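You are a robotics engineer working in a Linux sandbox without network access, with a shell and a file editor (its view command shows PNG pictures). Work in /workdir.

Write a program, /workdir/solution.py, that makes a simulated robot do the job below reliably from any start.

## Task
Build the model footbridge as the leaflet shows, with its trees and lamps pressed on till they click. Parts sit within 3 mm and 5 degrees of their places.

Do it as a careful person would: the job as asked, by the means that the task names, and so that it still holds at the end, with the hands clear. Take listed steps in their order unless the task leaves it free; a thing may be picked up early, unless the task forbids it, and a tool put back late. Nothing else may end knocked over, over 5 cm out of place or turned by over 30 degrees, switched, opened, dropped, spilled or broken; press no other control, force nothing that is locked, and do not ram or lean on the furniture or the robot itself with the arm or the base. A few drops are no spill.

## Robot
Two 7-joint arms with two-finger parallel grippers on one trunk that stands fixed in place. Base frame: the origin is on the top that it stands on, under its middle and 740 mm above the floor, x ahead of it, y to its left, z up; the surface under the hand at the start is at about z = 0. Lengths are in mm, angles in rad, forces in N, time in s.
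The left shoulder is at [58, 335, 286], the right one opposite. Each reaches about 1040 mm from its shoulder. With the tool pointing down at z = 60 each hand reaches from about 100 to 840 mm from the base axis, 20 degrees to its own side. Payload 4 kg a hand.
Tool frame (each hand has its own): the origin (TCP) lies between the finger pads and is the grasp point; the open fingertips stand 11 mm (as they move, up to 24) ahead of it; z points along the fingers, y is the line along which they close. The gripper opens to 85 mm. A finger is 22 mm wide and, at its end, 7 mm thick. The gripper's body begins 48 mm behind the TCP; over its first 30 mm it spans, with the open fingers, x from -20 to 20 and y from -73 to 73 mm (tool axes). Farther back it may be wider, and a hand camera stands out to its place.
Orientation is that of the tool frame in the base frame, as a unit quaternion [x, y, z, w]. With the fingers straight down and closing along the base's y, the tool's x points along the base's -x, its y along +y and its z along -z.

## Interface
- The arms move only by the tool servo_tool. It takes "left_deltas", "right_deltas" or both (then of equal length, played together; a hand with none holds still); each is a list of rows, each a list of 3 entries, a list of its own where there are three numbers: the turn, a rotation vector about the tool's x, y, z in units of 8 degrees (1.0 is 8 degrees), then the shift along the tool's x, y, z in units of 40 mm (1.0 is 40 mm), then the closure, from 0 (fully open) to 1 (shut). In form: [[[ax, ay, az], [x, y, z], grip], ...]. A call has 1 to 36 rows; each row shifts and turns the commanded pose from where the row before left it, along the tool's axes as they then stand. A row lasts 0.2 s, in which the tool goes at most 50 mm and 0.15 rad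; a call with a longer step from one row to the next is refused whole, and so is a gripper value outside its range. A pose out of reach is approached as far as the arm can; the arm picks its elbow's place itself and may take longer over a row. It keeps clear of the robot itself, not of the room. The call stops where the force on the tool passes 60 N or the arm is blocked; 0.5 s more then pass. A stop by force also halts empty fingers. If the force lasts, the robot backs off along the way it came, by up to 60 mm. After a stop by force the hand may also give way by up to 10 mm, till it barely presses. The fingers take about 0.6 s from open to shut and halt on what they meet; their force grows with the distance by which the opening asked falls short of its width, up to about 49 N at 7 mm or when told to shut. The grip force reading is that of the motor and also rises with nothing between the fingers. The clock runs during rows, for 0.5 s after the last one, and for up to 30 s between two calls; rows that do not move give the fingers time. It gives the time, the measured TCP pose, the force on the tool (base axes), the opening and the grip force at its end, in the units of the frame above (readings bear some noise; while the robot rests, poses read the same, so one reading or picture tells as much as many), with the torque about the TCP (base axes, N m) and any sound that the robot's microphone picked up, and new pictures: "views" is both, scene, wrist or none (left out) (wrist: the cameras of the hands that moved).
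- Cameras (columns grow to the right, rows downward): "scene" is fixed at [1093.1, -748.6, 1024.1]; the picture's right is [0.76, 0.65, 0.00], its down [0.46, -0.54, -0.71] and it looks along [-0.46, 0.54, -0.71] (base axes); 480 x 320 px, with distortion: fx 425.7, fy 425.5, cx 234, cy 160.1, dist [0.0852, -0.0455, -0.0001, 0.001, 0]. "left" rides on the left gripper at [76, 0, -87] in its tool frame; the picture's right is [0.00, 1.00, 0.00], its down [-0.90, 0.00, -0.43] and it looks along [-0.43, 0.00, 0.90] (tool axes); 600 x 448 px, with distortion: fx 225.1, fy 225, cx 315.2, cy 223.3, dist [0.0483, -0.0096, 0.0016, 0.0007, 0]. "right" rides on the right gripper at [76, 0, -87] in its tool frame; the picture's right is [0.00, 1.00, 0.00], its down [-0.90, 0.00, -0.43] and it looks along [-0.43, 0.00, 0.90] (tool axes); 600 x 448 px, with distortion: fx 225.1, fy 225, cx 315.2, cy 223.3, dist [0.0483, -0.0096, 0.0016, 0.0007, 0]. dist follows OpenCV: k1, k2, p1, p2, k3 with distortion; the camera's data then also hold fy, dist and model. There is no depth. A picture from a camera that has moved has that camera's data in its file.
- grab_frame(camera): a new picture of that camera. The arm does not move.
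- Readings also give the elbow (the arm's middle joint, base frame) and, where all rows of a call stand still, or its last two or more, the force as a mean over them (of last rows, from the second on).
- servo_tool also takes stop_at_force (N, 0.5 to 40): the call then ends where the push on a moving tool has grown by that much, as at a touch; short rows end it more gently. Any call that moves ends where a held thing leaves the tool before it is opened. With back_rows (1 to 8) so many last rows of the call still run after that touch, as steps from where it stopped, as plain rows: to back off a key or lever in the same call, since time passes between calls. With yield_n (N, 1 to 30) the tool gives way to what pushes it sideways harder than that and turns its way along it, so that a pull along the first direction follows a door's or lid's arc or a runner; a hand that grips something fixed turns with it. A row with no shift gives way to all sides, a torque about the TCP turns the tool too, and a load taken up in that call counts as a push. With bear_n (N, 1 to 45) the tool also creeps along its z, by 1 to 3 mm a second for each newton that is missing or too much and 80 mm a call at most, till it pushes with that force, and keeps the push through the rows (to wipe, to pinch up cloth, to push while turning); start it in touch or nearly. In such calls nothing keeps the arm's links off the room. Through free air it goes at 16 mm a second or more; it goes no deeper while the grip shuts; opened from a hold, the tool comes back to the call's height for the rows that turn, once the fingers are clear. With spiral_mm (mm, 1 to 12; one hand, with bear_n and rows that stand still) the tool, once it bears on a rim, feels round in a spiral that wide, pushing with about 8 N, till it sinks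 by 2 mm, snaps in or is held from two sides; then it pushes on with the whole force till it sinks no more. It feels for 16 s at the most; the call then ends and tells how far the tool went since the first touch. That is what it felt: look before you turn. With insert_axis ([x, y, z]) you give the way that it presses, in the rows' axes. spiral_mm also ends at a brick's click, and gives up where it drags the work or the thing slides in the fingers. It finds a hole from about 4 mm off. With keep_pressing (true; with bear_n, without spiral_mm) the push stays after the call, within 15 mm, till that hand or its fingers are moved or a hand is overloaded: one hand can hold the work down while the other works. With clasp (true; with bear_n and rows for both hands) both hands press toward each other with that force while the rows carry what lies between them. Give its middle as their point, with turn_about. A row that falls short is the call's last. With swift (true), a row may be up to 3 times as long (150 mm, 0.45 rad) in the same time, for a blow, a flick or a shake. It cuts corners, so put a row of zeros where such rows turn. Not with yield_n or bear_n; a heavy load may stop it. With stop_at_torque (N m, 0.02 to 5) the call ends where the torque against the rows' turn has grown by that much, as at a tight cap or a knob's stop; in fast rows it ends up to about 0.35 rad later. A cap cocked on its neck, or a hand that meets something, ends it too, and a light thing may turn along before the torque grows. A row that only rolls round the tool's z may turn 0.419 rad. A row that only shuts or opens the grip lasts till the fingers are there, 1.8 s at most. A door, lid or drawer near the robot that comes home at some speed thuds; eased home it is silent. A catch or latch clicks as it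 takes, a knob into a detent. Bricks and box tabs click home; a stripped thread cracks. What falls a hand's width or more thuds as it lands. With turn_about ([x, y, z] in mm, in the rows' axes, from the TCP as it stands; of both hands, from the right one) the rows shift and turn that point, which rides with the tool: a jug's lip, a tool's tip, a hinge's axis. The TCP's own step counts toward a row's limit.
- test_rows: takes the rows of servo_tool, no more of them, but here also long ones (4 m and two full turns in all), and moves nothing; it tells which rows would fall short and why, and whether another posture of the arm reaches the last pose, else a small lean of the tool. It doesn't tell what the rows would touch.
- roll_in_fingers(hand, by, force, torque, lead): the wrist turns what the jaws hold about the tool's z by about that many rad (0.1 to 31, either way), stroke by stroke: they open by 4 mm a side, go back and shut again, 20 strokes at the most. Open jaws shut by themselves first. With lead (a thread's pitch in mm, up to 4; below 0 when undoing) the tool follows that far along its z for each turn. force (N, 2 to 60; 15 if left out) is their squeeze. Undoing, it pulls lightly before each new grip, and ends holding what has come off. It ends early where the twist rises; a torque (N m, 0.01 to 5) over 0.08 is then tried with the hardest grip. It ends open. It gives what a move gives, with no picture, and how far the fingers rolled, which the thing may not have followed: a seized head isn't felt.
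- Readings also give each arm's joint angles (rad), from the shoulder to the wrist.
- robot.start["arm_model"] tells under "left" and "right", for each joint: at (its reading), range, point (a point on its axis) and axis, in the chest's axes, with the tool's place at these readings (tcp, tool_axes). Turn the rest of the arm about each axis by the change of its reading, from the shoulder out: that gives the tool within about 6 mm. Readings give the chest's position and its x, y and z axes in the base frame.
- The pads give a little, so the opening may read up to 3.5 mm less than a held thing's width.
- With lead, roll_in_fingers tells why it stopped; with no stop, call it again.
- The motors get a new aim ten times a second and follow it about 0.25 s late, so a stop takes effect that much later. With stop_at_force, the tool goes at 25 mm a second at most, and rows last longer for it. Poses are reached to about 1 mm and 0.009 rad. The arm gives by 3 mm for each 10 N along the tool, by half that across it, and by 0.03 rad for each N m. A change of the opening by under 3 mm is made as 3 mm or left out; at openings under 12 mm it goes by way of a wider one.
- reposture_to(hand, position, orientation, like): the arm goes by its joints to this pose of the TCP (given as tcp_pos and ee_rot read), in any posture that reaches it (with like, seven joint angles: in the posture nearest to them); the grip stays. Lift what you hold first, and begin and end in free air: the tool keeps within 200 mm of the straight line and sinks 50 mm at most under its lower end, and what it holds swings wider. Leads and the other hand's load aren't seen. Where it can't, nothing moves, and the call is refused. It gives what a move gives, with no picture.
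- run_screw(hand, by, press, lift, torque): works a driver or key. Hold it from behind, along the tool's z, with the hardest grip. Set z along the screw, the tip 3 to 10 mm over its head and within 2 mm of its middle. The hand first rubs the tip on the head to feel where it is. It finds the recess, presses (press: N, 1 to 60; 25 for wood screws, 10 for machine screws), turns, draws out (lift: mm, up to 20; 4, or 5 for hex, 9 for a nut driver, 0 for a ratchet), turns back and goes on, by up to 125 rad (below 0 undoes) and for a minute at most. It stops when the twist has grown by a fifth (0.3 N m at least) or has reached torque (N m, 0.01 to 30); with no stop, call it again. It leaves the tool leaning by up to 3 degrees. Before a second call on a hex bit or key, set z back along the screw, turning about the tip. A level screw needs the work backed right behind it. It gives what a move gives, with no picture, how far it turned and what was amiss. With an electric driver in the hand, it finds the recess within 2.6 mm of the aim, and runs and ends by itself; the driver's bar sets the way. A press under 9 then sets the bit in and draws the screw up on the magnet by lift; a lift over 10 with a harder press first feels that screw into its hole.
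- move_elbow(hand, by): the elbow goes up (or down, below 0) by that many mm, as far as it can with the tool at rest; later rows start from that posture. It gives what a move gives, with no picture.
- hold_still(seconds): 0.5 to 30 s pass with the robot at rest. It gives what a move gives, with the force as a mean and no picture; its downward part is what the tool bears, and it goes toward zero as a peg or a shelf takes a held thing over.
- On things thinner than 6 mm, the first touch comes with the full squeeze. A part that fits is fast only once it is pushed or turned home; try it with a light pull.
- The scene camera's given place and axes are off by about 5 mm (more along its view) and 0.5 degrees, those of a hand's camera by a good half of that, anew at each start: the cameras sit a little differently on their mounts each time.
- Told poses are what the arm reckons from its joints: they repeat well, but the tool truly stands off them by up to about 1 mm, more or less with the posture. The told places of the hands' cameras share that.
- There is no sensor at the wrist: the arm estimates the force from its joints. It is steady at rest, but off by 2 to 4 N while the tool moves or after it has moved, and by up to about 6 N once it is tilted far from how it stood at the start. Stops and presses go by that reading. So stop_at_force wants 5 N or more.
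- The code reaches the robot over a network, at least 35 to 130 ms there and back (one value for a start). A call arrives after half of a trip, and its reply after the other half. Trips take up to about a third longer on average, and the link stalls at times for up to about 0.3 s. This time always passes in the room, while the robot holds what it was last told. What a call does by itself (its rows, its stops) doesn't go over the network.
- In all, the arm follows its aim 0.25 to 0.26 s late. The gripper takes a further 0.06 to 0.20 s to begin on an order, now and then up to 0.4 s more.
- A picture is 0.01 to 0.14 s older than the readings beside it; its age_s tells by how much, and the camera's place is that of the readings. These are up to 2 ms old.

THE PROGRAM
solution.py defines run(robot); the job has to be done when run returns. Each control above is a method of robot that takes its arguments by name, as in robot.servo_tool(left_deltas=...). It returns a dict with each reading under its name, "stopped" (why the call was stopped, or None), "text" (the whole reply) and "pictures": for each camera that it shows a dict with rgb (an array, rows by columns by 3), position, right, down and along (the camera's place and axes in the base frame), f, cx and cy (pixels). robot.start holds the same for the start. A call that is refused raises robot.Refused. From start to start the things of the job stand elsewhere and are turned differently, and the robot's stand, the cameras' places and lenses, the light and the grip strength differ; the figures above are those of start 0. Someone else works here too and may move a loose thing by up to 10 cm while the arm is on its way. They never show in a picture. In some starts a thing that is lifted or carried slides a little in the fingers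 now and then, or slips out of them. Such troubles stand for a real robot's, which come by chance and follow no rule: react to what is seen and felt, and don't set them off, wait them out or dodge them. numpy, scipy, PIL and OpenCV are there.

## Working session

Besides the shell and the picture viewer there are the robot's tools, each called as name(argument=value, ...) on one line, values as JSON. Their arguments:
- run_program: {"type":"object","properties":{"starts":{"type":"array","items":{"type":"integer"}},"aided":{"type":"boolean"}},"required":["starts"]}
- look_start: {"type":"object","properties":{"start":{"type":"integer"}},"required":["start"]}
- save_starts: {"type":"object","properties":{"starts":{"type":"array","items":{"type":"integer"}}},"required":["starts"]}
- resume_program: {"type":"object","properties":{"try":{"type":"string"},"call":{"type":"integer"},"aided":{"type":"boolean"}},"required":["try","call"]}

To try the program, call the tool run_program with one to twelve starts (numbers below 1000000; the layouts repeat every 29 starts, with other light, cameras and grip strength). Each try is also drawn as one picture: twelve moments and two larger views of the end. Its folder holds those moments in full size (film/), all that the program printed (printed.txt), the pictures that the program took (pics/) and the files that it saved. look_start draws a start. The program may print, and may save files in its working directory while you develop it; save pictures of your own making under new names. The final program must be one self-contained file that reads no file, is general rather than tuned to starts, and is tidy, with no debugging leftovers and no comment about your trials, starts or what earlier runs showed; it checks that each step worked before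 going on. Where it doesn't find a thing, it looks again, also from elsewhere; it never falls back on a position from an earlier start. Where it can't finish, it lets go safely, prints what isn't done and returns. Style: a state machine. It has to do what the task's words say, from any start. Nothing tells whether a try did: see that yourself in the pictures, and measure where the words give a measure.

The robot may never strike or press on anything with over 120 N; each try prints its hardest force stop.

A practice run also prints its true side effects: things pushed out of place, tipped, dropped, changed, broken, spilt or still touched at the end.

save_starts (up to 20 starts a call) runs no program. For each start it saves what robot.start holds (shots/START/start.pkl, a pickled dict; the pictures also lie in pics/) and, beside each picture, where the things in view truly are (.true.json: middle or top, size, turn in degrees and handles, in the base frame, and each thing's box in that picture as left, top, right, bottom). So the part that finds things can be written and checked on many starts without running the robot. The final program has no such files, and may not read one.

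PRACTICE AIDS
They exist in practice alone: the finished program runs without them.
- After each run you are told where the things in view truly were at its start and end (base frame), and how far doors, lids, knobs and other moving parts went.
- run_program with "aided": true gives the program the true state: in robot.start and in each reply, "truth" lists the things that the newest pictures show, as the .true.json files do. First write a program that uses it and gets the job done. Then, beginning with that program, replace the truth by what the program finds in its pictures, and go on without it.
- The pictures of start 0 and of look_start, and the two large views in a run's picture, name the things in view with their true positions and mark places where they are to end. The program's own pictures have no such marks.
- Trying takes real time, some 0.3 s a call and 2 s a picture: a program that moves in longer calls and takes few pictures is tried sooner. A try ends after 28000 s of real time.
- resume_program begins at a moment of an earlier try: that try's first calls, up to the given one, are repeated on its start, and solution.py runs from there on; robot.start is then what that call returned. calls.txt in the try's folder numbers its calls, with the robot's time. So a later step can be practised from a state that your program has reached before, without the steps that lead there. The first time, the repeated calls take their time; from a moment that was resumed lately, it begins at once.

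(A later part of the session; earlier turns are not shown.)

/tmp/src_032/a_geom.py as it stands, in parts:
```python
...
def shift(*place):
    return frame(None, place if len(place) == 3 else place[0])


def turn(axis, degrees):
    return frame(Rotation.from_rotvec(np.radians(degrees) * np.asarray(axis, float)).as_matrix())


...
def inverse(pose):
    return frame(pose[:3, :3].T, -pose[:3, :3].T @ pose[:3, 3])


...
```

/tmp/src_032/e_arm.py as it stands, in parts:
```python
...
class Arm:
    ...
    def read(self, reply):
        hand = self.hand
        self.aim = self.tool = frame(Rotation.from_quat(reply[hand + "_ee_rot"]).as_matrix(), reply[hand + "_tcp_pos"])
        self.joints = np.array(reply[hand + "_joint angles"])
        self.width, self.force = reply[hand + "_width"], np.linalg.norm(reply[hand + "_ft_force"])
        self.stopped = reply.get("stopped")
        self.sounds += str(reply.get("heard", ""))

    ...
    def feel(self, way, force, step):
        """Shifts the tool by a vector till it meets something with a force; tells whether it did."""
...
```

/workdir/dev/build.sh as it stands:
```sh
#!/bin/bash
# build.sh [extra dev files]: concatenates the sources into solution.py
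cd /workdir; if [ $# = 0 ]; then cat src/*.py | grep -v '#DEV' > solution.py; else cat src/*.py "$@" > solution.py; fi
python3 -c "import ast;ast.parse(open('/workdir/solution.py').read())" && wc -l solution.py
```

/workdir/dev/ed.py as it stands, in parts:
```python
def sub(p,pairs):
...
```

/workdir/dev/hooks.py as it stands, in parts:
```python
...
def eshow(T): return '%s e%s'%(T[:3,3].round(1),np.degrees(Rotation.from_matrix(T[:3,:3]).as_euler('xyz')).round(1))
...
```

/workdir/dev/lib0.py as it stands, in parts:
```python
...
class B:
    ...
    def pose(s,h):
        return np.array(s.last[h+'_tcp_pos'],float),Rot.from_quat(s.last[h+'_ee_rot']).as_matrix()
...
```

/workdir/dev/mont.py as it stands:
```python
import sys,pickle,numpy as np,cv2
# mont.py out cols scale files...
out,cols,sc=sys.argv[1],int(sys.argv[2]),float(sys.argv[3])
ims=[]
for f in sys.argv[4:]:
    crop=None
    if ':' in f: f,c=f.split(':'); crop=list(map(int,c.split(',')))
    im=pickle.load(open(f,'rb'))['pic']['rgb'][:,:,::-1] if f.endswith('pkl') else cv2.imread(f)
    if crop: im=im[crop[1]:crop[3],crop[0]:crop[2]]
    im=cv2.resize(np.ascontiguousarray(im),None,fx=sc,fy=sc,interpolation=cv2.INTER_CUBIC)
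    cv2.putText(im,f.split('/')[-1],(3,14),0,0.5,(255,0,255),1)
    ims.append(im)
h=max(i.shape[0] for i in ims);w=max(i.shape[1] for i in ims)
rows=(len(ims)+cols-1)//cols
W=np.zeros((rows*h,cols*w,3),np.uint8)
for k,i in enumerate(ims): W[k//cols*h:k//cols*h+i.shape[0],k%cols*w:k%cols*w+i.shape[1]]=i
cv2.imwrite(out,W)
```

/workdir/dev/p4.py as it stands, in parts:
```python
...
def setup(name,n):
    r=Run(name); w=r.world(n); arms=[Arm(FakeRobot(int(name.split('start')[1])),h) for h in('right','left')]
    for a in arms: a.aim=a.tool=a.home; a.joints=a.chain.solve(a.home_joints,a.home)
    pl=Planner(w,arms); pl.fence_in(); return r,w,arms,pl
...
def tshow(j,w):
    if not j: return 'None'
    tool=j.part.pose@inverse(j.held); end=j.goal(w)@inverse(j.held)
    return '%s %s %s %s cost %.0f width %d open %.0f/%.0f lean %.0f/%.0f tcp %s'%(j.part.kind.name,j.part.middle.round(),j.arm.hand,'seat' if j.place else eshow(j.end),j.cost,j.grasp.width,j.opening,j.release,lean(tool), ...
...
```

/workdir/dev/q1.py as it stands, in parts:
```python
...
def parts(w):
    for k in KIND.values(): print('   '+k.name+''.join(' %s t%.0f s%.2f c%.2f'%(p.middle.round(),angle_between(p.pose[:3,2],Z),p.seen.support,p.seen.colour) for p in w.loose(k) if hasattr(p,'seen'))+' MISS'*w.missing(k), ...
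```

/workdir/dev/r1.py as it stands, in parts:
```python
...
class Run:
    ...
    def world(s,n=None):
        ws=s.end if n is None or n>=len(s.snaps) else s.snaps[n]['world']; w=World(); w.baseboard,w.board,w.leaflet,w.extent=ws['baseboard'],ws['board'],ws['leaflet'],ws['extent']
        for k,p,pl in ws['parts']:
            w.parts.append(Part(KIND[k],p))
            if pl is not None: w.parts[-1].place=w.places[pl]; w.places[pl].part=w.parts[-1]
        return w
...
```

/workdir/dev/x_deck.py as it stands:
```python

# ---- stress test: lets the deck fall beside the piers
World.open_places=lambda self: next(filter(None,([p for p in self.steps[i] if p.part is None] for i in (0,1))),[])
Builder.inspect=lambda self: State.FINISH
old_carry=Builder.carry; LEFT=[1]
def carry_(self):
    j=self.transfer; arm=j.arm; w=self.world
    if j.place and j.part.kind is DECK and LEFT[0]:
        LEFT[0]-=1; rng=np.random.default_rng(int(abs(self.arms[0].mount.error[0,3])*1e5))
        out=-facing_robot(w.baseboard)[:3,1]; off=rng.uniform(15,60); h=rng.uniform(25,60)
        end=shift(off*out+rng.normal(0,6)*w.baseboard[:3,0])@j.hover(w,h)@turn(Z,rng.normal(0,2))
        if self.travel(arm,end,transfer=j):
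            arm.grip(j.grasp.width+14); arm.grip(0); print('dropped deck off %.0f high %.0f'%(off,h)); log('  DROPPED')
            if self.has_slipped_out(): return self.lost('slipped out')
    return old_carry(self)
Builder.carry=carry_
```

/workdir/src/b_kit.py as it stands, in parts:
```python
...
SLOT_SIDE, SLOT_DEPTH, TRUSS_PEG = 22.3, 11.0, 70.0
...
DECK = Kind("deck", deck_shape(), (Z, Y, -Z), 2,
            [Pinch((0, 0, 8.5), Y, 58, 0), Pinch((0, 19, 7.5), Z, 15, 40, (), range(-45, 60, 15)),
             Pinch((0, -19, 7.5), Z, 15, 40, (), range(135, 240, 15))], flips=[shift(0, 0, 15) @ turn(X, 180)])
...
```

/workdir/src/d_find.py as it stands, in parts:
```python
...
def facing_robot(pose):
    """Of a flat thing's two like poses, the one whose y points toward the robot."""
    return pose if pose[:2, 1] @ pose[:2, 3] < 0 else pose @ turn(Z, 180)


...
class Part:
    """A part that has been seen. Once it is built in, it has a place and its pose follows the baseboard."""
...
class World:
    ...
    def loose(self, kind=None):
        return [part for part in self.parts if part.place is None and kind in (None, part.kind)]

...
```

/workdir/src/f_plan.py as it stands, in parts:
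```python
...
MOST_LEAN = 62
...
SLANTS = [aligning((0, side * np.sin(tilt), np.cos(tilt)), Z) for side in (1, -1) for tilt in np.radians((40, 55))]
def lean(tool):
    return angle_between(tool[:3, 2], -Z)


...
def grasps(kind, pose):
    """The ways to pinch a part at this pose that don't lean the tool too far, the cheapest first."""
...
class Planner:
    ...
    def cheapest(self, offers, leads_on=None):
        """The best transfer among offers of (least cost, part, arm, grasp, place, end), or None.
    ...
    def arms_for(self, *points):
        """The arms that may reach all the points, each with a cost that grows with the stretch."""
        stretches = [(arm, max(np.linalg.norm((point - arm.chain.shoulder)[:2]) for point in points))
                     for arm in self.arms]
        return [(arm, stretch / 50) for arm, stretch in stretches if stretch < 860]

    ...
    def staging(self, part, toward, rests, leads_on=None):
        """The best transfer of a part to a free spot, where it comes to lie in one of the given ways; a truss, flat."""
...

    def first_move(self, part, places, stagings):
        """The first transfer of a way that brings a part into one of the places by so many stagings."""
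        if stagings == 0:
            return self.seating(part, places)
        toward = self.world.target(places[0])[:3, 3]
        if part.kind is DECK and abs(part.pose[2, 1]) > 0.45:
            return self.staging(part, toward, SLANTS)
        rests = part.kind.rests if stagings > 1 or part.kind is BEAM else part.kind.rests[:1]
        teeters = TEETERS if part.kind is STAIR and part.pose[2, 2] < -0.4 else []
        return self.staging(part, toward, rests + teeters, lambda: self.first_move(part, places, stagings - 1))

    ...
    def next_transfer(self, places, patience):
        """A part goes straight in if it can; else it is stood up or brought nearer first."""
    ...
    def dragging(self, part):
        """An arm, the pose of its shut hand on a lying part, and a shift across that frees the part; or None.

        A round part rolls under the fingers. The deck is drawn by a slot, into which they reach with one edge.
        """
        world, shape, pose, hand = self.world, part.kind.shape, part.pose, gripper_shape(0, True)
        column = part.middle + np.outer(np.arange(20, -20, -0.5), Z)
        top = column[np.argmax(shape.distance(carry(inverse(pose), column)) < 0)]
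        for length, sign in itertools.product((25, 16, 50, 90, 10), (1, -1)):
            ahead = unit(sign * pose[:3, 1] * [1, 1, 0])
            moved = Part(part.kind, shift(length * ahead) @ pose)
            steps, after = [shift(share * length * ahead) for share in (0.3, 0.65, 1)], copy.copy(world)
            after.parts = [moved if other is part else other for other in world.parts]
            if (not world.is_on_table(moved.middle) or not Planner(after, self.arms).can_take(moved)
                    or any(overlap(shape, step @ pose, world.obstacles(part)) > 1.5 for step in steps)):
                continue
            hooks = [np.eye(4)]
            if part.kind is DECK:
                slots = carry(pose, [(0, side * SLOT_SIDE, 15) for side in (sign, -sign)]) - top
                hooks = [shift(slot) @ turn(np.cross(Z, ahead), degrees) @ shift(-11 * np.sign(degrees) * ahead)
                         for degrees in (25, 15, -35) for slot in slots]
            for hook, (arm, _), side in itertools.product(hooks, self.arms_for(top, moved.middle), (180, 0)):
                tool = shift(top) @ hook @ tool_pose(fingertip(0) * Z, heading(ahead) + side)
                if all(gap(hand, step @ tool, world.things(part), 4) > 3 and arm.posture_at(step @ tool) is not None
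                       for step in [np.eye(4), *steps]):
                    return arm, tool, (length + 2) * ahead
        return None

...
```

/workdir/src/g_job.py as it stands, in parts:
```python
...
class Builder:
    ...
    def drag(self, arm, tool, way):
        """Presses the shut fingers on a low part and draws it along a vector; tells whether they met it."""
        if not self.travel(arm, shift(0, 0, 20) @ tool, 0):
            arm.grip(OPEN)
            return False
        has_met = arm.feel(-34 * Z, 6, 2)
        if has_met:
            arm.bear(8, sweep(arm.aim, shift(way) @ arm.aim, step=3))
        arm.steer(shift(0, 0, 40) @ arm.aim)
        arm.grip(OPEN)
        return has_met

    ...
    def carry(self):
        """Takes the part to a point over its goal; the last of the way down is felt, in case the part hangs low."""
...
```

run_program(starts=[260,250,251,256,257,258])

```text
start 260: the program ran to its end; ended at 877 s after 363 calls; force stops 0; side effects: none; picture: runs/034_start260/film.png
truly, at the start (base frame, mm): bridge baseboard middle [450.0, -68.0, 25.0], turned 89.0 degrees; bridge deck middle [605.0, -70.0, 20.0], turned 89.0 degrees; bridge pier middle [576.0, 237.0, 36.0], turned -138.0 degrees; bridge stair middle [613.0, 380.0, 26.0], turned -31.0 degrees; bridge truss middle [497.0, -378.0, 55.0], turned 179.0 degrees; bridge pier middle [493.0, 277.0, 36.0], turned 158.0 degrees; bridge stair middle [390.0, 296.0, 38.0], turned -25.0 degrees; bridge truss middle [497.0, -433.0, 55.0], turned 179.0 degrees; cross beam middle [416.0, -322.0, 17.0], turned 91.0 degrees; cross beam middle [598.0, -284.0, 17.0], turned 89.0 degrees; cross beam middle [626.0, -330.0, 17.0], turned -106.0 degrees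; model street lamp middle [622.0, 105.0, 54.0], turned 89.0 degrees; model tree middle [538.0, 362.0, 15.0], turned 97.0 degrees; model street lamp middle [623.0, 160.0, 54.0], turned 89.0 degrees; model tree middle [673.0, 269.0, 27.0], turned -77.0 degrees; bridge leaflet middle [229.0, -26.0, 133.0], turned 92.0 degrees
truly, at the end (base frame, mm): bridge baseboard middle [450.0, -68.0, 25.0], turned 89.0 degrees; bridge deck middle [558.0, -79.0, 20.0], turned 90.0 degrees; bridge pier middle [450.0, -173.0, 52.0], turned 90.0 degrees; bridge stair middle [613.0, 380.0, 26.0], turned -31.0 degrees; bridge truss middle [497.0, -378.0, 55.0], turned 179.0 degrees; bridge pier middle [451.0, 37.0, 52.0], turned 89.0 degrees; bridge stair middle [390.0, 296.0, 38.0], turned -25.0 degrees; bridge truss middle [497.0, -433.0, 55.0], turned 179.0 degrees; cross beam middle [416.0, -322.0, 17.0], turned 91.0 degrees; cross beam middle [598.0, -284.0, 17.0], turned 89.0 degrees; cross beam middle [626.0, -330.0, 17.0], turned -106.0 degrees; model street lamp middle [622.0, 105.0, 54.0], turned 89.0 degrees; model tree middle [538.0, 362.0, 15.0], turned 97.0 degrees; model street lamp middle [623.0, 160.0, 54.0], turned 89.0 degrees; model tree middle [675.0, 268.0, 27.0], turned -39.0 degrees; orange t-shirt middle [180.0, -544.0, 39.0], its own corners (two of the hem, then the upper outer ends) [[185.0, -463.0, 6.0], [203.0, -539.0, 5.0], [82.0, -560.0, 5.0], [253.0, -483.0, 7.0]], the middle of its top edge [127.0, -636.0, 6.0], 17% lying open
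Setback: the pier slid in the fingers
dropped deck off 44 high 58
Setback: the deck slipped out
Setback: no deck is to be had
Setback: no deck is to be had
Setback: no deck is to be had
Setback: no deck is to be had
Setback: no deck is to be had
Setback: no deck is to be had
Setback: no deck is to be had
Setback: no deck is to be had
Setback: no deck is to be had
Setback: no deck is to be had
Setback: no deck is to be had
Setback: no deck is to be had
Setback: no deck is to be had
Not in place: deck, stair, stair, truss, truss, cross beam, cross beam, cross beam, tree, tree, lamp, lamp
views 84 calls 177 cpu 384

start 250: the program ran to its end; ended at 1106 s after 469 calls; force stops 0; side effects: none; picture: runs/034_start250/film.png
truly, at the start (base frame, mm): bridge baseboard middle [455.0, -70.0, 25.0], turned 90.0 degrees; bridge deck middle [610.0, -70.0, 20.0], turned 90.0 degrees; bridge pier middle [525.0, 195.0, 36.0], turned 90.0 degrees; bridge stair middle [331.0, 328.0, 31.0], turned 11.0 degrees; bridge truss middle [505.0, -380.0, 55.0], turned -180.0 degrees; bridge pier middle [564.0, 265.0, 36.0], turned -39.0 degrees; bridge stair middle [321.0, 272.0, 27.0], turned 56.0 degrees; bridge truss middle [505.0, -435.0, 55.0], turned -180.0 degrees; cross beam middle [354.0, -159.0, 5.0], turned -177.0 degrees; cross beam middle [662.0, -367.0, 17.0], turned 27.0 degrees; cross beam middle [441.0, -341.0, 17.0], turned 53.0 degrees; model street lamp middle [625.0, 105.0, 54.0], turned 90.0 degrees; model tree middle [448.0, 193.0, 27.0], turned -119.0 degrees; model street lamp middle [625.0, 160.0, 54.0], turned 90.0 degrees; model tree middle [487.0, 316.0, 27.0], turned -176.0 degrees; bridge project board middle [525.0, -70.0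, 11.0], turned 90.0 degrees
truly, at the end (base frame, mm): bridge baseboard middle [455.0, -70.0, 25.0], turned 90.0 degrees; bridge deck middle [570.0, -69.0, 20.0], turned 92.0 degrees; bridge pier middle [455.0, 35.0, 52.0], turned 90.0 degrees; bridge stair middle [331.0, 329.0, 31.0], turned 11.0 degrees; bridge truss middle [505.0, -380.0, 55.0], turned -180.0 degrees; bridge pier middle [455.0, -175.0, 52.0], turned 90.0 degrees; bridge stair middle [321.0, 272.0, 27.0], turned 56.0 degrees; bridge truss middle [505.0, -435.0, 55.0], turned -180.0 degrees; cross beam middle [506.0, -320.0, 17.0], turned 90.0 degrees; cross beam middle [662.0, -367.0, 17.0], turned 27.0 degrees; cross beam middle [431.0, -312.0, 17.0], turned 50.0 degrees; model street lamp middle [625.0, 105.0, 54.0], turned 90.0 degrees; model tree middle [446.0, 192.0, 27.0], turned -154.0 degrees; model street lamp middle [625.0, 160.0, 54.0], turned 90.0 degrees; model tree middle [486.0, 318.0, 27.0], turned 128.0 degrees; orange t-shirt middle [180.0, -544.0, 39.0], its own corners (two of the hem, then the upper outer ends) [[185.0, -463.0, 6.0], [203.0, -539.0, 5.0], [82.0, -560.0, 5.0], [253.0, -483.0, 7.0]], the middle of its top edge [128.0, -636.0, 6.0], 17% lying open
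Setback: the cross beam slipped out
Setback: the pier slipped out
Setback: things have moved
dropped deck off 33 high 40
Setback: the deck slipped out
Setback: no deck is to be had
Setback: no deck is to be had
Setback: no deck is to be had
Setback: no deck is to be had
Setback: no deck is to be had
Setback: no deck is to be had
Setback: no deck is to be had
Setback: no deck is to be had
Setback: no deck is to be had
Setback: no deck is to be had
Setback: no deck is to be had
Setback: no deck is to be had
Setback: no deck is to be had
Not in place: deck, stair, stair, truss, truss, cross beam, cross beam, cross beam, tree, tree, lamp, lamp
views 109 calls 237 cpu 505

start 251: the program ran to its end; ended at 327 s after 165 calls; force stops 0; side effects: none; picture: runs/034_start251/film.png
truly, at the start (base frame, mm): bridge baseboard middle [405.0, -70.0, 25.0], turned 90.0 degrees; bridge deck middle [560.0, -70.0, 20.0], turned 90.0 degrees; bridge pier middle [521.0, 186.0, 36.0], turned 153.0 degrees; bridge stair middle [620.0, 217.0, 38.0], turned 173.0 degrees; bridge truss middle [455.0, -380.0, 55.0], turned -180.0 degrees; bridge pier middle [523.0, 298.0, 36.0], turned 150.0 degrees; bridge stair middle [519.0, 377.0, 26.0], turned -179.0 degrees; bridge truss middle [455.0, -435.0, 55.0], turned -180.0 degrees; cross beam middle [555.0, -238.0, 17.0], turned 90.0 degrees; cross beam middle [361.0, -340.0, 17.0], turned 52.0 degrees; cross beam middle [572.0, -342.0, 17.0], turned 105.0 degrees; model street lamp middle [575.0, 105.0, 54.0], turned 90.0 degrees; model tree middle [628.0, 162.0, 27.0], turned -123.0 degrees; model street lamp middle [575.0, 160.0, 54.0], turned 90.0 degrees; model tree middle [291.0, 250.0, 18.0], turned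 -104.0 degrees; bridge leaflet middle [185.0, 20.0, 133.0], turned 86.0 degrees
truly, at the end (base frame, mm): bridge baseboard middle [405.0, -70.0, 25.0], turned 90.0 degrees; bridge deck middle [405.0, -70.0, 72.0], turned 90.0 degrees; bridge pier middle [405.0, -175.0, 52.0], turned 90.0 degrees; bridge stair middle [620.0, 217.0, 38.0], turned 173.0 degrees; bridge truss middle [455.0, -380.0, 55.0], turned -180.0 degrees; bridge pier middle [405.0, 35.0, 52.0], turned 90.0 degrees; bridge stair middle [519.0, 377.0, 26.0], turned -179.0 degrees; bridge truss middle [455.0, -435.0, 55.0], turned -180.0 degrees; cross beam middle [555.0, -238.0, 17.0], turned 90.0 degrees; cross beam middle [361.0, -340.0, 17.0], turned 52.0 degrees; cross beam middle [572.0, -342.0, 17.0], turned 105.0 degrees; model street lamp middle [575.0, 105.0, 54.0], turned 90.0 degrees; model tree middle [628.0, 162.0, 27.0], turned -123.0 degrees; model street lamp middle [575.0, 160.0, 54.0], turned 90.0 degrees; model tree middle [290.0, 248.0, 18.0], turned -100.0 degrees; orange t-shirt middle [130.0, -544.0, 39.0], its own corners (two of the hem, then the upper outer ends) [[135.0, -463.0, 6.0], [153.0, -539.0, 5.0], [32.0, -560.0, 5.0], [203.0, -483.0, 7.0]], the middle of its top edge [77.0, -636.0, 6.0], 17% lying open
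dropped deck off 58 high 55
Setback: the deck slipped out
Not in place: stair, stair, truss, truss, cross beam, cross beam, cross beam, tree, tree, lamp, lamp
views 41 calls 87 cpu 182

start 256: the program ran to its end; ended at 840 s after 374 calls; force stops 0; side effects: none; picture: runs/034_start256/film.png
truly, at the start (base frame, mm): bridge baseboard middle [476.0, -125.0, 25.0], turned 96.0 degrees; bridge deck middle [610.0, -120.0, 20.0], turned 90.0 degrees; bridge pier middle [549.0, 134.0, 36.0], turned -39.0 degrees; bridge stair middle [691.0, 316.0, 26.0], turned -143.0 degrees; bridge truss middle [505.0, -430.0, 55.0], turned -180.0 degrees; bridge pier middle [510.0, 209.0, 36.0], turned 43.0 degrees; bridge stair middle [535.0, 306.0, 32.0], turned 156.0 degrees; bridge truss middle [505.0, -485.0, 55.0], turned -180.0 degrees; cross beam middle [673.0, -181.0, 17.0], turned 23.0 degrees; cross beam middle [678.0, -264.0, 17.0], turned 33.0 degrees; cross beam middle [622.0, -355.0, 17.0], turned 173.0 degrees; model street lamp middle [625.0, 55.0, 54.0], turned 90.0 degrees; model tree middle [425.0, 324.0, 15.0], turned 78.0 degrees; model street lamp middle [625.0, 110.0, 54.0], turned 90.0 degrees; model tree middle [583.0, 239.0, 27.0], turned -177.0 degrees; bridge leaflet middle [222.0, -14.0, 133.0], turned 89.0 degrees
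truly, at the end (base frame, mm): bridge baseboard middle [476.0, -125.0, 25.0], turned 96.0 degrees; bridge deck middle [581.0, -109.0, 20.0], turned 97.0 degrees; bridge pier middle [464.0, -21.0, 52.0], turned -84.0 degrees; bridge stair middle [691.0, 316.0, 26.0], turned -143.0 degrees; bridge truss middle [505.0, -430.0, 55.0], turned -180.0 degrees; bridge pier middle [487.0, -229.0, 52.0], turned -84.0 degrees; bridge stair middle [536.0, 307.0, 32.0], turned 156.0 degrees; bridge truss middle [505.0, -485.0, 55.0], turned -180.0 degrees; cross beam middle [673.0, -181.0, 17.0], turned 23.0 degrees; cross beam middle [678.0, -264.0, 17.0], turned 33.0 degrees; cross beam middle [622.0, -355.0, 17.0], turned 173.0 degrees; model street lamp middle [625.0, 55.0, 54.0], turned 90.0 degrees; model tree middle [425.0, 324.0, 15.0], turned 78.0 degrees; model street lamp middle [625.0, 110.0, 54.0], turned 90.0 degrees; model tree middle [582.0, 241.0, 27.0], turned 119.0 degrees; orange t-shirt middle [180.0, -594.0, 39.0], its own corners (two of the hem, then the upper outer ends) [[185.0, -513.0, 6.0], [203.0, -589.0, 5.0], [82.0, -610.0, 5.0], [253.0, -533.0, 7.0]], the middle of its top edge [128.0, -686.0, 6.0], 17% lying open
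Setback: the pier isn't where it was
dropped deck off 55 high 39
Setback: the deck slipped out
Setback: no deck is to be had
Setback: no deck is to be had
Setback: no deck is to be had
Setback: no deck is to be had
Setback: no deck is to be had
Setback: no deck is to be had
Setback: no deck is to be had
Setback: no deck is to be had
Setback: no deck is to be had
Setback: no deck is to be had
Setback: no deck is to be had
Setback: no deck is to be had
Setback: no deck is to be had
Not in place: deck, stair, stair, truss, truss, cross beam, cross beam, cross beam, tree, tree, lamp, lamp
views 89 calls 180 cpu 279

start 257: the program ran to its end; ended at 910 s after 366 calls; force stops 0; side effects: none; picture: runs/034_start257/film.png
truly, at the start (base frame, mm): bridge baseboard middle [447.0, -153.0, 25.0], turned -86.0 degrees; bridge deck middle [610.0, -70.0, 20.0], turned 90.0 degrees; bridge pier middle [525.0, 195.0, 36.0], turned 90.0 degrees; bridge stair middle [629.0, 360.0, 32.0], turned 40.0 degrees; bridge truss middle [505.0, -380.0, 55.0], turned -180.0 degrees; bridge pier middle [525.0, 275.0, 36.0], turned 90.0 degrees; bridge stair middle [383.0, 208.0, 38.0], turned -60.0 degrees; bridge truss middle [505.0, -435.0, 55.0], turned -180.0 degrees; cross beam middle [673.0, -152.0, 17.0], turned -9.0 degrees; cross beam middle [575.0, -279.0, 17.0], turned -79.0 degrees; cross beam middle [638.0, -253.0, 17.0], turned 4.0 degrees; model street lamp middle [625.0, 105.0, 54.0], turned 90.0 degrees; model tree middle [385.0, 374.0, 15.0], turned 160.0 degrees; model street lamp middle [625.0, 160.0, 54.0], turned 90.0 degrees; model tree middle [671.0, 170.0, 27.0], turned 163.0 degrees; bridge leaflet middle [237.0, -66.0, 133.0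], turned 90.0 degrees
truly, at the end (base frame, mm): bridge baseboard middle [446.0, -152.0, 25.0], turned -86.0 degrees; bridge deck middle [561.0, -141.0, 20.0], turned 97.0 degrees; bridge pier middle [439.0, -47.0, 52.0], turned 94.0 degrees; bridge stair middle [629.0, 361.0, 32.0], turned 40.0 degrees; bridge truss middle [505.0, -380.0, 55.0], turned -180.0 degrees; bridge pier middle [453.0, -257.0, 52.0], turned 94.0 degrees; bridge stair middle [383.0, 208.0, 38.0], turned -60.0 degrees; bridge truss middle [505.0, -435.0, 55.0], turned -180.0 degrees; cross beam middle [673.0, -152.0, 17.0], turned -9.0 degrees; cross beam middle [575.0, -279.0, 17.0], turned -79.0 degrees; cross beam middle [638.0, -253.0, 17.0], turned 4.0 degrees; model street lamp middle [625.0, 105.0, 54.0], turned 90.0 degrees; model tree middle [385.0, 374.0, 15.0], turned 160.0 degrees; model street lamp middle [625.0, 160.0, 54.0], turned 90.0 degrees; model tree middle [671.0, 170.0, 27.0], turned 163.0 degrees; orange t-shirt middle [180.0, -544.0, 39.0], its own corners (two of the hem, then the upper outer ends) [[185.0, -463.0, 6.0], [203.0, -539.0, 5.0], [82.0, -560.0, 5.0], [253.0, -483.0, 7.0]], the middle of its top edge [127.0, -636.0, 6.0], 17% lying open
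Setback: the pier stood on a rim
dropped deck off 54 high 60
Setback: the deck slipped out
Setback: no deck is to be had
Setback: no deck is to be had
Setback: no deck is to be had
Setback: no deck is to be had
Setback: no deck is to be had
Setback: no deck is to be had
Setback: no deck is to be had
Setback: no deck is to be had
Setback: no deck is to be had
Setback: no deck is to be had
Setback: no deck is to be had
Setback: no deck is to be had
Setback: no deck is to be had
Not in place: deck, stair, stair, truss, truss, cross beam, cross beam, cross beam, tree, tree, lamp, lamp
views 85 calls 181 cpu 311

start 258: the program ran to its end; ended at 329 s after 178 calls; force stops 0; side effects: none; picture: runs/034_start258/film.png
truly, at the start (base frame, mm): bridge baseboard middle [457.0, -65.0, 25.0], turned 91.0 degrees; bridge deck middle [580.0, -113.0, 20.0], turned -90.0 degrees; bridge pier middle [523.0, 201.0, 36.0], turned 91.0 degrees; bridge stair middle [472.0, 351.0, 34.0], turned 110.0 degrees; bridge truss middle [511.0, -374.0, 55.0], turned -179.0 degrees; bridge pier middle [506.0, 260.0, 36.0], turned 46.0 degrees; bridge stair middle [582.0, 362.0, 32.0], turned 161.0 degrees; bridge truss middle [512.0, -429.0, 55.0], turned -179.0 degrees; cross beam middle [450.0, -325.0, 17.0], turned -47.0 degrees; cross beam middle [595.0, -321.0, 17.0], turned 146.0 degrees; cross beam middle [673.0, -177.0, 17.0], turned 162.0 degrees; model street lamp middle [624.0, 112.0, 54.0], turned 91.0 degrees; model tree middle [675.0, 312.0, 27.0], turned 174.0 degrees; model street lamp middle [623.0, 167.0, 54.0], turned 91.0 degrees; model tree middle [673.0, 152.0, 27.0], turned -67.0 degrees; bridge leaflet middle [223.0, -59.0, 133.0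], turned 83.0 degrees
truly, at the end (base frame, mm): bridge baseboard middle [457.0, -65.0, 25.0], turned 91.0 degrees; bridge deck middle [457.0, -66.0, 72.0], turned -89.0 degrees; bridge pier middle [458.0, -170.0, 52.0], turned 91.0 degrees; bridge stair middle [472.0, 351.0, 34.0], turned 110.0 degrees; bridge truss middle [511.0, -374.0, 55.0], turned -179.0 degrees; bridge pier middle [456.0, 40.0, 52.0], turned -89.0 degrees; bridge stair middle [582.0, 362.0, 32.0], turned 161.0 degrees; bridge truss middle [512.0, -429.0, 55.0], turned -179.0 degrees; cross beam middle [450.0, -325.0, 17.0], turned -47.0 degrees; cross beam middle [595.0, -321.0, 17.0], turned 146.0 degrees; cross beam middle [673.0, -177.0, 17.0], turned 162.0 degrees; model street lamp middle [624.0, 112.0, 54.0], turned 91.0 degrees; model tree middle [675.0, 312.0, 27.0], turned 174.0 degrees; model street lamp middle [623.0, 167.0, 54.0], turned 91.0 degrees; model tree middle [673.0, 152.0, 27.0], turned -67.0 degrees; orange t-shirt middle [180.0, -544.0, 39.0], its own corners (two of the hem, then the upper outer ends) [[185.0, -463.0, 6.0], [203.0, -539.0, 5.0], [82.0, -560.0, 5.0], [253.0, -483.0, 7.0]], the middle of its top edge [127.0, -636.0, 6.0], 17% lying open
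Setback: the deck isn't where it was
dropped deck off 54 high 25
Setback: the deck slipped out
Not in place: stair, stair, truss, truss, cross beam, cross beam, cross beam, tree, tree, lamp, lamp
views 46 calls 90 cpu 117
```

```bash
cd /workdir && for s in 260 250 251 256 257 258; do echo "== $s"; sed -n '/DROPPED/,$p' runs/034_start$s/log.txt | grep "part deck\|plan\|DRAG" | cut -c1-150 | head -4; done; n=$(sed -n '/DROPPED/,$p' runs/034_start260/log.txt | grep "  view" | head -3 | tail -1 | awk '{printf "%03d",$2}'); m=$(sed -n '/DROPPED/,$p' runs/034_start257/log.txt | grep "  view" | head -3 | tail -1 | awk '{printf "%03d",$2}'); python dev/mont.py /tmp/m.png 2 0.8 runs/034_start260/v$n.png runs/034_start257/v$m.png
```

```text
== 260
  part deck [555.9 -78.9  19.5] [180.   -0.   90.3] 0.64 c0.96
  part deck [555.8 -78.7  19.5] [-180.     0.    90.3] 0.70 c0.99
  DRAG ('right', '[578.3 -78.5  38.6] e[180.   25.    0.3]', array([27.  ,  0.15, -0.  ]))
  part deck [555.7 -78.7  19.5] [180.    0.  -89.8] 0.68 c0.99
== 250
  part deck [569.9 -69.3  19.5] [-180.     0.   -87.9] 0.66 c0.97
  part deck [570.  -69.3  19.5] [180.  -0. -88.] 0.67 c0.99
  DRAG ('right', '[543.3 -70.2  38.2] e[180.  15.   2.]', array([26.98,  0.95, -0.  ]))
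  part deck [570.  -69.4  19.5] [-180.   -0.   92.] 0.68 c0.99
== 251
  part deck [472.3 -73.3  35.5] [ -0.   0. -91.] 0.54 c0.95
  plan deck [472. -73.  36.] right place 2 cost 16 width 58 open 76/66 lean 0/0 cam 89/90 tcp in part [ 0.    0.   22.07]
  hold: from planned [0.32 0.26 0.18] r[-0.28 -0.23  0.03] support 0.62
  hold: from planned [0.29 0.28 0.41] r[-0.21 -0.13  0.01] support 0.59
== 256
  part deck [ 580.5 -109.    19.5] [-180.     0.   -83.4] 0.64 c0.97
  part deck [ 580.2 -109.    19.5] [180.   -0.  -83.5] 0.68 c0.99
  DRAG ('right', '[ 558.3 -111.6   38.6] e[180.   25.    6.5]', array([26.82,  3.07, -0.  ]))
  part deck [ 580.1 -109.1   19.5] [180.   -0.  -83.5] 0.65 c0.98
== 257
  part deck [ 560.9 -140.7   19.5] [180.    0.   97.4] 0.68 c0.98
  part deck [ 560.6 -140.6   19.5] [-180.    -0.    97.4] 0.74 c0.97
  DRAG ('right', '[ 538.7 -143.4   38.6] e[180.   25.    7.4]', array([26.77,  3.48, -0.  ]))
  part deck [ 560.9 -140.8   19.5] [180.    0.   97.4] 0.73 c0.97
== 258
  part deck [544.9 -75.5  29.5] [-21.3   0.  -89.1] 0.73 c0.95
  plan deck [545. -75.  29.] right place 2 cost 39 width 58 open 76/66 lean 21/0 cam 91/91 tcp in part [ 0.    0.   25.07]
  hold: from planned [0.1  0.15 0.82] r[ 0.42 -0.07 -0.02] support 0.72
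  hold: from planned [0.02 0.25 0.92] r[ 0.62  0.05 -0.04] support 0.64
```

View /tmp/m.png

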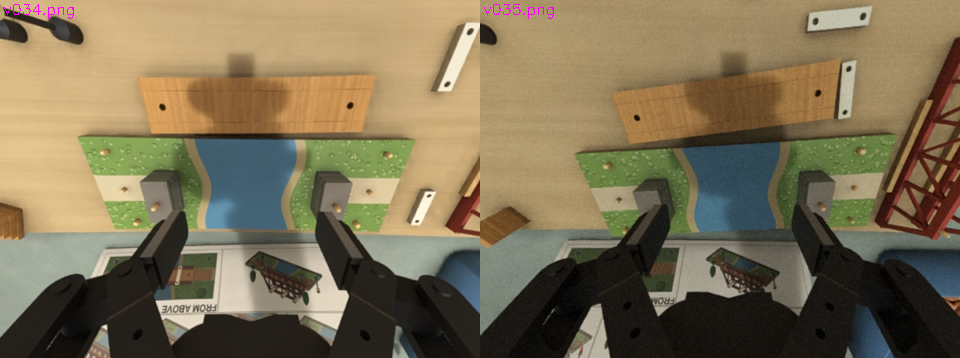

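```bash
cd /workdir && cat > /tmp/e4.py <<'E'
exec(open('/workdir/dev/ed.py').read())
sub('src/f_plan.py',[
('''    def first_move(self, part, places, stagings):''','''    def propping(self, deck):
        """The best transfer that leans an upturned deck on the piers, where it can be taken by its upper edge."""
        upturned, offers = DECK.flips[1], []
        ways, bench = grasps(DECK, deck.pose), facing_robot(self.world.baseboard)
        for side, tilt, twin in itertools.product((0, 180), (20, 30, 40), DECK.twins):
            ledge = bench @ turn(Z, side) @ shift(0, -29, 36)
            end = ledge @ turn(X, tilt) @ shift(0, -17, 0) @ upturned @ twin
            offers += [(side / 4 + 2 * (40 - tilt) + stretch + grasp.cost, deck, arm, grasp, None, end)
                       for arm, stretch in self.arms_for(deck.middle, end[:3, 3])
                       for grasp in ways if lean(end @ inverse(grasp.held)) < MOST_LEAN]
        return self.cheapest(offers)

    def first_move(self, part, places, stagings):'''),
('''            return self.staging(part, toward, SLANTS)
''','''            return self.staging(part, toward, SLANTS)
        if part.kind is DECK and part.pose[2, 2] < 0:
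            return self.propping(part)
'''),
('''        A round part rolls under the fingers. The deck is drawn by a slot, into which they reach with one edge.
''','''        A round part rolls under the fingers. The deck is drawn by a slot, into which they reach with one edge;
        upturned, by its side.
'''),
('''                slots = carry(pose, [(0, side * SLOT_SIDE, 15) for side in (sign, -sign)]) - top
                hooks = [shift(slot) @ turn(np.cross(Z, ahead), degrees) @ shift(-11 * np.sign(degrees) * ahead)
                         for degrees in (25, 15, -35) for slot in slots]
''','''                slots = [(0, side * SLOT_SIDE, 15) for side in (sign, -sign)]
                notches = carry(pose, slots if pose[2, 2] > 0 else [(0, -31 * sign, 0)]) - top
                hooks = [shift(notch) @ turn(np.cross(Z, ahead), tilt) @ shift(-11 * np.sign(tilt) * ahead)
                         for tilt in (25, 15, -35) for notch in notches]
'''),
])
sub('src/g_job.py',[('arm.feel(-34 * Z, 6, 2)','arm.feel(-40 * Z, 6, 2)')])
E
python /tmp/e4.py && cat > dev/u6.py <<'E'
exec(open('/workdir/dev/p4.py').read())
for name in A2 or ('034_start260','034_start250','034_start256','034_start257'):
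    r=Run(name); n=max(i for i,s in enumerate(r.snaps) if any(k=='deck' and p[2,2]<0 for k,p,_ in s['world']['parts'])) if any(k=='deck' and p[2,2]<0 for s in r.snaps for k,p,_ in s['world']['parts']) else 999
    r,w,arms,pl=setup(name,n); d=w.loose(DECK)[0]; t0=time.time(); places=w.steps[1]
    j=pl.next_transfer(places,1) or pl.next_transfer(places,4); print(name,tshow(j,w),'%.0fs'%(time.time()-t0))
    if not j:
        p=pl.dragging(d); print('  drag',p and (p[0].hand,eshow(p[1]),p[2])); d.pose=shift(p[2])@d.pose
        j=pl.next_transfer(places,1) or pl.next_transfer(places,4); print('  ',tshow(j,w))
    d.pose=facing_robot(w.baseboard)@shift(0,-29,36)@turn(X,50)@shift(0,-17.5,0)@DECK.flips[1]; t0=time.time()
    j=pl.next_transfer(places,1) or pl.next_transfer(places,4); print('   then',tshow(j,w),'%.0fs'%(time.time()-t0))
E
python dev/u6.py 2>&1 | cut -c1-220
```

```text
Traceback (most recent call last):
  File "/workdir/dev/u6.py", line 4, in <module>
    r,w,arms,pl=setup(name,n); d=w.loose(DECK)[0]; t0=time.time(); places=w.steps[1]
                                 ~~~~~~~~~~~~~^^^
IndexError: list index out of range
```

```bash
cd /workdir && python - <<'E'
s=open('/workdir/dev/u6.py').read()
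a=s.index('for name in'); b=s.index('    j=pl.next_transfer')
s=s[:a]+'''for name,(x,y,h) in (('034_start260',(555.9,-78.9,90.3)),('034_start250',(570,-69.3,92)),('034_start256',(580.3,-109,-83.5)),('034_start257',(560.9,-140.7,97.4))):
    r,w,arms,pl=setup(name,999); w.parts=[p for p in w.parts if p.kind is not DECK]; d=Part(DECK,shift(x,y,12)@turn(Z,h)@DECK.flips[1]); w.parts.append(d); t0=time.time(); places=w.steps[1]
'''+s[b:]
open('/workdir/dev/u6.py','w').write(s)
E
python dev/u6.py 2>&1 | cut -c1-220
```

```text
034_start260 None 10s
  drag ('right', '[525.17 -79.06  53.6 ] e[180.   25.    0.3]', array([27.  ,  0.14,  0.  ]))
   deck [583. -79.  20.] right [501.76 -68.2   65.38] e[-140.16   -0.18   89.43] cost 37 width 58 open 76/66 lean 0/40 tcp [-0.  0. -8.]
   then deck [496. -68.  56.] right [567.09 -61.41  35.75] e[-55.     0.   -90.57] cost 97 width 15 open 33/23 lean 40/35 tcp [ -0. -32.   8.] 4s
034_start250 None 13s
  drag ('right', '[534.66 -70.53  53.24] e[180.  15.   2.]', array([26.98,  0.94,  0.  ]))
   deck [597. -68.  20.] right [506.39 -69.93  68.42] e[-149.88    0.11   90.  ] cost 55 width 58 open 76/66 lean 0/30 tcp [-0.  0. -8.]
   then deck [501. -70.  55.] right [572.03 -62.83  35.75] e[-55.   0. -90.] cost 97 width 15 open 33/23 lean 40/35 tcp [ -0. -32.   8.] 6s
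034_start256 None 8s
  drag ('right', '[ 549.76 -112.48   53.6 ] e[180.   25.    6.5]', array([26.83,  3.06, -0.  ]))
   deck [ 607. -106.   20.] right [ 526.12 -118.8    68.84] e[150.36  -0.15 -83.62] cost 55 width 58 open 76/66 lean 0/30 tcp [-0.  0. -8.]
   then deck [ 521. -119.   56.] right [586.75 -83.69  35.74] e[-55.     0.   -83.62] cost 99 width 15 open 33/23 lean 40/35 tcp [ -0. -32.   8.] 3s
034_start257 None 11s
  drag ('right', '[ 530.42 -144.66   53.6 ] e[180.   25.    7.4]', array([26.78,  3.48,  0.  ]))
   deck [ 588. -137.   20.] right [ 497.68 -148.33   64.37] e[-139.86    0.11   93.74] cost 34 width 58 open 76/66 lean 0/40 tcp [-0.  0. -8.]
   then deck [ 492. -149.   55.] left [ 471.17 -151.82   51.65] e[-55.     0.   153.74] cost 101 width 15 open 33/23 lean 40/35 tcp [ -0. -32.   8.] 4s
```

```bash
cd /workdir && sed -i 's/off=rng.uniform(15,60)/off=rng.uniform(25,52)/' dev/x_deck.py && dev/build.sh dev/hooks.py dev/x_deck.py
```

```text
2571 solution.py
```

run_program(starts=[260,250,256,257])

```text
start 260: the program ran to its end; ended at 399 s after 198 calls; force stops 0; side effects: none; picture: runs/035_start260/film.png
truly, at the start (base frame, mm): bridge baseboard middle [450.0, -68.0, 25.0], turned 89.0 degrees; bridge deck middle [605.0, -70.0, 20.0], turned 89.0 degrees; bridge pier middle [576.0, 237.0, 36.0], turned -138.0 degrees; bridge stair middle [613.0, 380.0, 26.0], turned -31.0 degrees; bridge truss middle [497.0, -378.0, 55.0], turned 179.0 degrees; bridge pier middle [493.0, 277.0, 36.0], turned 158.0 degrees; bridge stair middle [390.0, 296.0, 38.0], turned -25.0 degrees; bridge truss middle [497.0, -433.0, 55.0], turned 179.0 degrees; cross beam middle [416.0, -322.0, 17.0], turned 91.0 degrees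; cross beam middle [598.0, -284.0, 17.0], turned 89.0 degrees; cross beam middle [626.0, -330.0, 17.0], turned -106.0 degrees; model street lamp middle [622.0, 105.0, 54.0], turned 89.0 degrees; model tree middle [538.0, 362.0, 15.0], turned 97.0 degrees; model street lamp middle [623.0, 160.0, 54.0], turned 89.0 degrees; model tree middle [673.0, 269.0, 27.0], turned -77.0 degrees; bridge leaflet middle [229.0, -26.0, 133.0], turned 92.0 degrees
truly, at the end (base frame, mm): bridge baseboard middle [450.0, -68.0, 25.0], turned 89.0 degrees; bridge deck middle [451.0, -68.0, 72.0], turned 89.0 degrees; bridge pier middle [450.0, -173.0, 52.0], turned 90.0 degrees; bridge stair middle [613.0, 380.0, 26.0], turned -31.0 degrees; bridge truss middle [497.0, -378.0, 55.0], turned 179.0 degrees; bridge pier middle [452.0, 37.0, 52.0], turned 89.0 degrees; bridge stair middle [390.0, 296.0, 38.0], turned -25.0 degrees; bridge truss middle [497.0, -433.0, 55.0], turned 179.0 degrees; cross beam middle [416.0, -322.0, 17.0], turned 91.0 degrees; cross beam middle [598.0, -284.0, 17.0], turned 89.0 degrees; cross beam middle [626.0, -330.0, 17.0], turned -106.0 degrees; model street lamp middle [622.0, 105.0, 54.0], turned 89.0 degrees; model tree middle [538.0, 362.0, 15.0], turned 97.0 degrees; model street lamp middle [623.0, 160.0, 54.0], turned 89.0 degrees; model tree middle [675.0, 268.0, 27.0], turned -39.0 degrees; orange t-shirt middle [180.0, -544.0, 39.0], its own corners (two of the hem, then the upper outer ends) [[185.0, -463.0, 6.0], [203.0, -539.0, 5.0], [82.0, -560.0, 5.0], [253.0, -483.0, 7.0]], the middle of its top edge [127.0, -636.0, 6.0], 17% lying open
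Setback: the deck slipped out
Setback: no deck is to be had
Setback: no deck is to be had
Not in place: stair, stair, truss, truss, cross beam, cross beam, cross beam, tree, tree, lamp, lamp
views 48 calls 102 cpu 178

start 250: the program ran to its end; ended at 697 s after 347 calls; force stops 0; side effects: none; picture: runs/035_start250/film.png
truly, at the start (base frame, mm): bridge baseboard middle [455.0, -70.0, 25.0], turned 90.0 degrees; bridge deck middle [610.0, -70.0, 20.0], turned 90.0 degrees; bridge pier middle [525.0, 195.0, 36.0], turned 90.0 degrees; bridge stair middle [331.0, 328.0, 31.0], turned 11.0 degrees; bridge truss middle [505.0, -380.0, 55.0], turned -180.0 degrees; bridge pier middle [564.0, 265.0, 36.0], turned -39.0 degrees; bridge stair middle [321.0, 272.0, 27.0], turned 56.0 degrees; bridge truss middle [505.0, -435.0, 55.0], turned -180.0 degrees; cross beam middle [354.0, -159.0, 5.0], turned -177.0 degrees; cross beam middle [662.0, -367.0, 17.0], turned 27.0 degrees; cross beam middle [441.0, -341.0, 17.0], turned 53.0 degrees; model street lamp middle [625.0, 105.0, 54.0], turned 90.0 degrees; model tree middle [448.0, 193.0, 27.0], turned -119.0 degrees; model street lamp middle [625.0, 160.0, 54.0], turned 90.0 degrees; model tree middle [487.0, 316.0, 27.0], turned -176.0 degrees; bridge project board middle [525.0, -70.0, 11.0], turned 90.0 degrees
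truly, at the end (base frame, mm): bridge baseboard middle [455.0, -70.0, 25.0], turned 90.0 degrees; bridge deck middle [456.0, -70.0, 72.0], turned -90.0 degrees; bridge pier middle [455.0, 35.0, 52.0], turned 90.0 degrees; bridge stair middle [331.0, 329.0, 31.0], turned 11.0 degrees; bridge truss middle [505.0, -380.0, 55.0], turned -180.0 degrees; bridge pier middle [455.0, -175.0, 52.0], turned -90.0 degrees; bridge stair middle [321.0, 272.0, 27.0], turned 56.0 degrees; bridge truss middle [505.0, -435.0, 55.0], turned -180.0 degrees; cross beam middle [505.0, -320.0, 17.0], turned -90.0 degrees; cross beam middle [662.0, -367.0, 17.0], turned 27.0 degrees; cross beam middle [441.0, -341.0, 17.0], turned 53.0 degrees; model street lamp middle [625.0, 105.0, 54.0], turned 90.0 degrees; model tree middle [446.0, 192.0, 27.0], turned -154.0 degrees; model street lamp middle [625.0, 160.0, 54.0], turned 90.0 degrees; model tree middle [486.0, 318.0, 27.0], turned 128.0 degrees; orange t-shirt middle [180.0, -544.0, 39.0], its own corners (two of the hem, then the upper outer ends) [[185.0, -463.0, 6.0], [203.0, -539.0, 5.0], [82.0, -560.0, 5.0], [253.0, -483.0, 7.0]], the middle of its top edge [128.0, -636.0, 6.0], 17% lying open
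Setback: the pier slid in the fingers
dropped deck off 34 high 46
Setback: the deck slipped out
Setback: the deck didn't stay
Setback: the deck didn't stay
Setback: no deck is to be had
Setback: no deck is to be had
Not in place: stair, stair, truss, truss, cross beam, cross beam, cross beam, tree, tree, lamp, lamp
views 86 calls 178 cpu 311

start 256: the program ran to its end; ended at 509 s after 260 calls; force stops 0; side effects: none; picture: runs/035_start256/film.png
truly, at the start (base frame, mm): bridge baseboard middle [476.0, -125.0, 25.0], turned 96.0 degrees; bridge deck middle [610.0, -120.0, 20.0], turned 90.0 degrees; bridge pier middle [549.0, 134.0, 36.0], turned -39.0 degrees; bridge stair middle [691.0, 316.0, 26.0], turned -143.0 degrees; bridge truss middle [505.0, -430.0, 55.0], turned -180.0 degrees; bridge pier middle [510.0, 209.0, 36.0], turned 43.0 degrees; bridge stair middle [535.0, 306.0, 32.0], turned 156.0 degrees; bridge truss middle [505.0, -485.0, 55.0], turned -180.0 degrees; cross beam middle [673.0, -181.0, 17.0], turned 23.0 degrees; cross beam middle [678.0, -264.0, 17.0], turned 33.0 degrees; cross beam middle [622.0, -355.0, 17.0], turned 173.0 degrees; model street lamp middle [625.0, 55.0, 54.0], turned 90.0 degrees; model tree middle [425.0, 324.0, 15.0], turned 78.0 degrees; model street lamp middle [625.0, 110.0, 54.0], turned 90.0 degrees; model tree middle [583.0, 239.0, 27.0], turned -177.0 degrees; bridge leaflet middle [222.0, -14.0, 133.0], turned 89.0 degrees
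truly, at the end (base frame, mm): bridge baseboard middle [476.0, -125.0, 25.0], turned 96.0 degrees; bridge deck middle [477.0, -125.0, 72.0], turned -84.0 degrees; bridge pier middle [465.0, -21.0, 52.0], turned -83.0 degrees; bridge stair middle [691.0, 316.0, 26.0], turned -143.0 degrees; bridge truss middle [505.0, -430.0, 55.0], turned -180.0 degrees; bridge pier middle [487.0, -229.0, 52.0], turned 97.0 degrees; bridge stair middle [536.0, 306.0, 32.0], turned 156.0 degrees; bridge truss middle [505.0, -485.0, 55.0], turned -180.0 degrees; cross beam middle [673.0, -181.0, 17.0], turned 23.0 degrees; cross beam middle [678.0, -264.0, 17.0], turned 33.0 degrees; cross beam middle [622.0, -355.0, 17.0], turned 173.0 degrees; model street lamp middle [625.0, 55.0, 54.0], turned 90.0 degrees; model tree middle [425.0, 324.0, 15.0], turned 78.0 degrees; model street lamp middle [625.0, 110.0, 54.0], turned 90.0 degrees; model tree middle [582.0, 241.0, 27.0], turned 119.0 degrees; orange t-shirt middle [180.0, -594.0, 39.0], its own corners (two of the hem, then the upper outer ends) [[185.0, -513.0, 6.0], [203.0, -589.0, 5.0], [82.0, -610.0, 5.0], [253.0, -533.0, 7.0]], the middle of its top edge [128.0, -686.0, 6.0], 17% lying open
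dropped deck off 39 high 47
Setback: the deck slipped out
Setback: no deck is to be had
Setback: the deck slid in the fingers
Setback: the deck isn't where it was
Setback: no deck is to be had
Not in place: stair, stair, truss, truss, cross beam, cross beam, cross beam, tree, tree, lamp, lamp
views 63 calls 139 cpu 143

start 257: the program ran to its end; ended at 640 s after 294 calls; force stops 0; side effects: none; picture: runs/035_start257/film.png
truly, at the start (base frame, mm): bridge baseboard middle [447.0, -153.0, 25.0], turned -86.0 degrees; bridge deck middle [610.0, -70.0, 20.0], turned 90.0 degrees; bridge pier middle [525.0, 195.0, 36.0], turned 90.0 degrees; bridge stair middle [629.0, 360.0, 32.0], turned 40.0 degrees; bridge truss middle [505.0, -380.0, 55.0], turned -180.0 degrees; bridge pier middle [525.0, 275.0, 36.0], turned 90.0 degrees; bridge stair middle [383.0, 208.0, 38.0], turned -60.0 degrees; bridge truss middle [505.0, -435.0, 55.0], turned -180.0 degrees; cross beam middle [673.0, -152.0, 17.0], turned -9.0 degrees; cross beam middle [575.0, -279.0, 17.0], turned -79.0 degrees; cross beam middle [638.0, -253.0, 17.0], turned 4.0 degrees; model street lamp middle [625.0, 105.0, 54.0], turned 90.0 degrees; model tree middle [385.0, 374.0, 15.0], turned 160.0 degrees; model street lamp middle [625.0, 160.0, 54.0], turned 90.0 degrees; model tree middle [671.0, 170.0, 27.0], turned 163.0 degrees; bridge leaflet middle [237.0, -66.0, 133.0], turned 90.0 degrees
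truly, at the end (base frame, mm): bridge baseboard middle [447.0, -153.0, 25.0], turned -87.0 degrees; bridge deck middle [447.0, -153.0, 72.0], turned -86.0 degrees; bridge pier middle [441.0, -48.0, 52.0], turned 93.0 degrees; bridge stair middle [629.0, 360.0, 32.0], turned 40.0 degrees; bridge truss middle [505.0, -380.0, 55.0], turned 180.0 degrees; bridge pier middle [453.0, -258.0, 52.0], turned -87.0 degrees; bridge stair middle [383.0, 208.0, 38.0], turned -60.0 degrees; bridge truss middle [505.0, -435.0, 55.0], turned 180.0 degrees; cross beam middle [673.0, -152.0, 17.0], turned -9.0 degrees; cross beam middle [575.0, -280.0, 17.0], turned -80.0 degrees; cross beam middle [661.0, -247.0, 17.0], turned 6.0 degrees; model street lamp middle [625.0, 105.0, 54.0], turned 90.0 degrees; model tree middle [385.0, 374.0, 15.0], turned 160.0 degrees; model street lamp middle [625.0, 160.0, 54.0], turned 90.0 degrees; model tree middle [671.0, 170.0, 27.0], turned 163.0 degrees; orange t-shirt middle [180.0, -544.0, 39.0], its own corners (two of the hem, then the upper outer ends) [[185.0, -463.0, 6.0], [203.0, -539.0, 5.0], [82.0, -560.0, 5.0], [253.0, -483.0, 7.0]], the middle of its top edge [127.0, -636.0, 6.0], 17% lying open
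dropped deck off 27 high 38
Setback: the deck slipped out
Setback: the deck didn't stay
Setback: the deck didn't stay
Setback: no deck is to be had
Setback: no deck is to be had
Not in place: stair, stair, truss, truss, cross beam, cross beam, cross beam, tree, tree, lamp, lamp
views 69 calls 150 cpu 198
```

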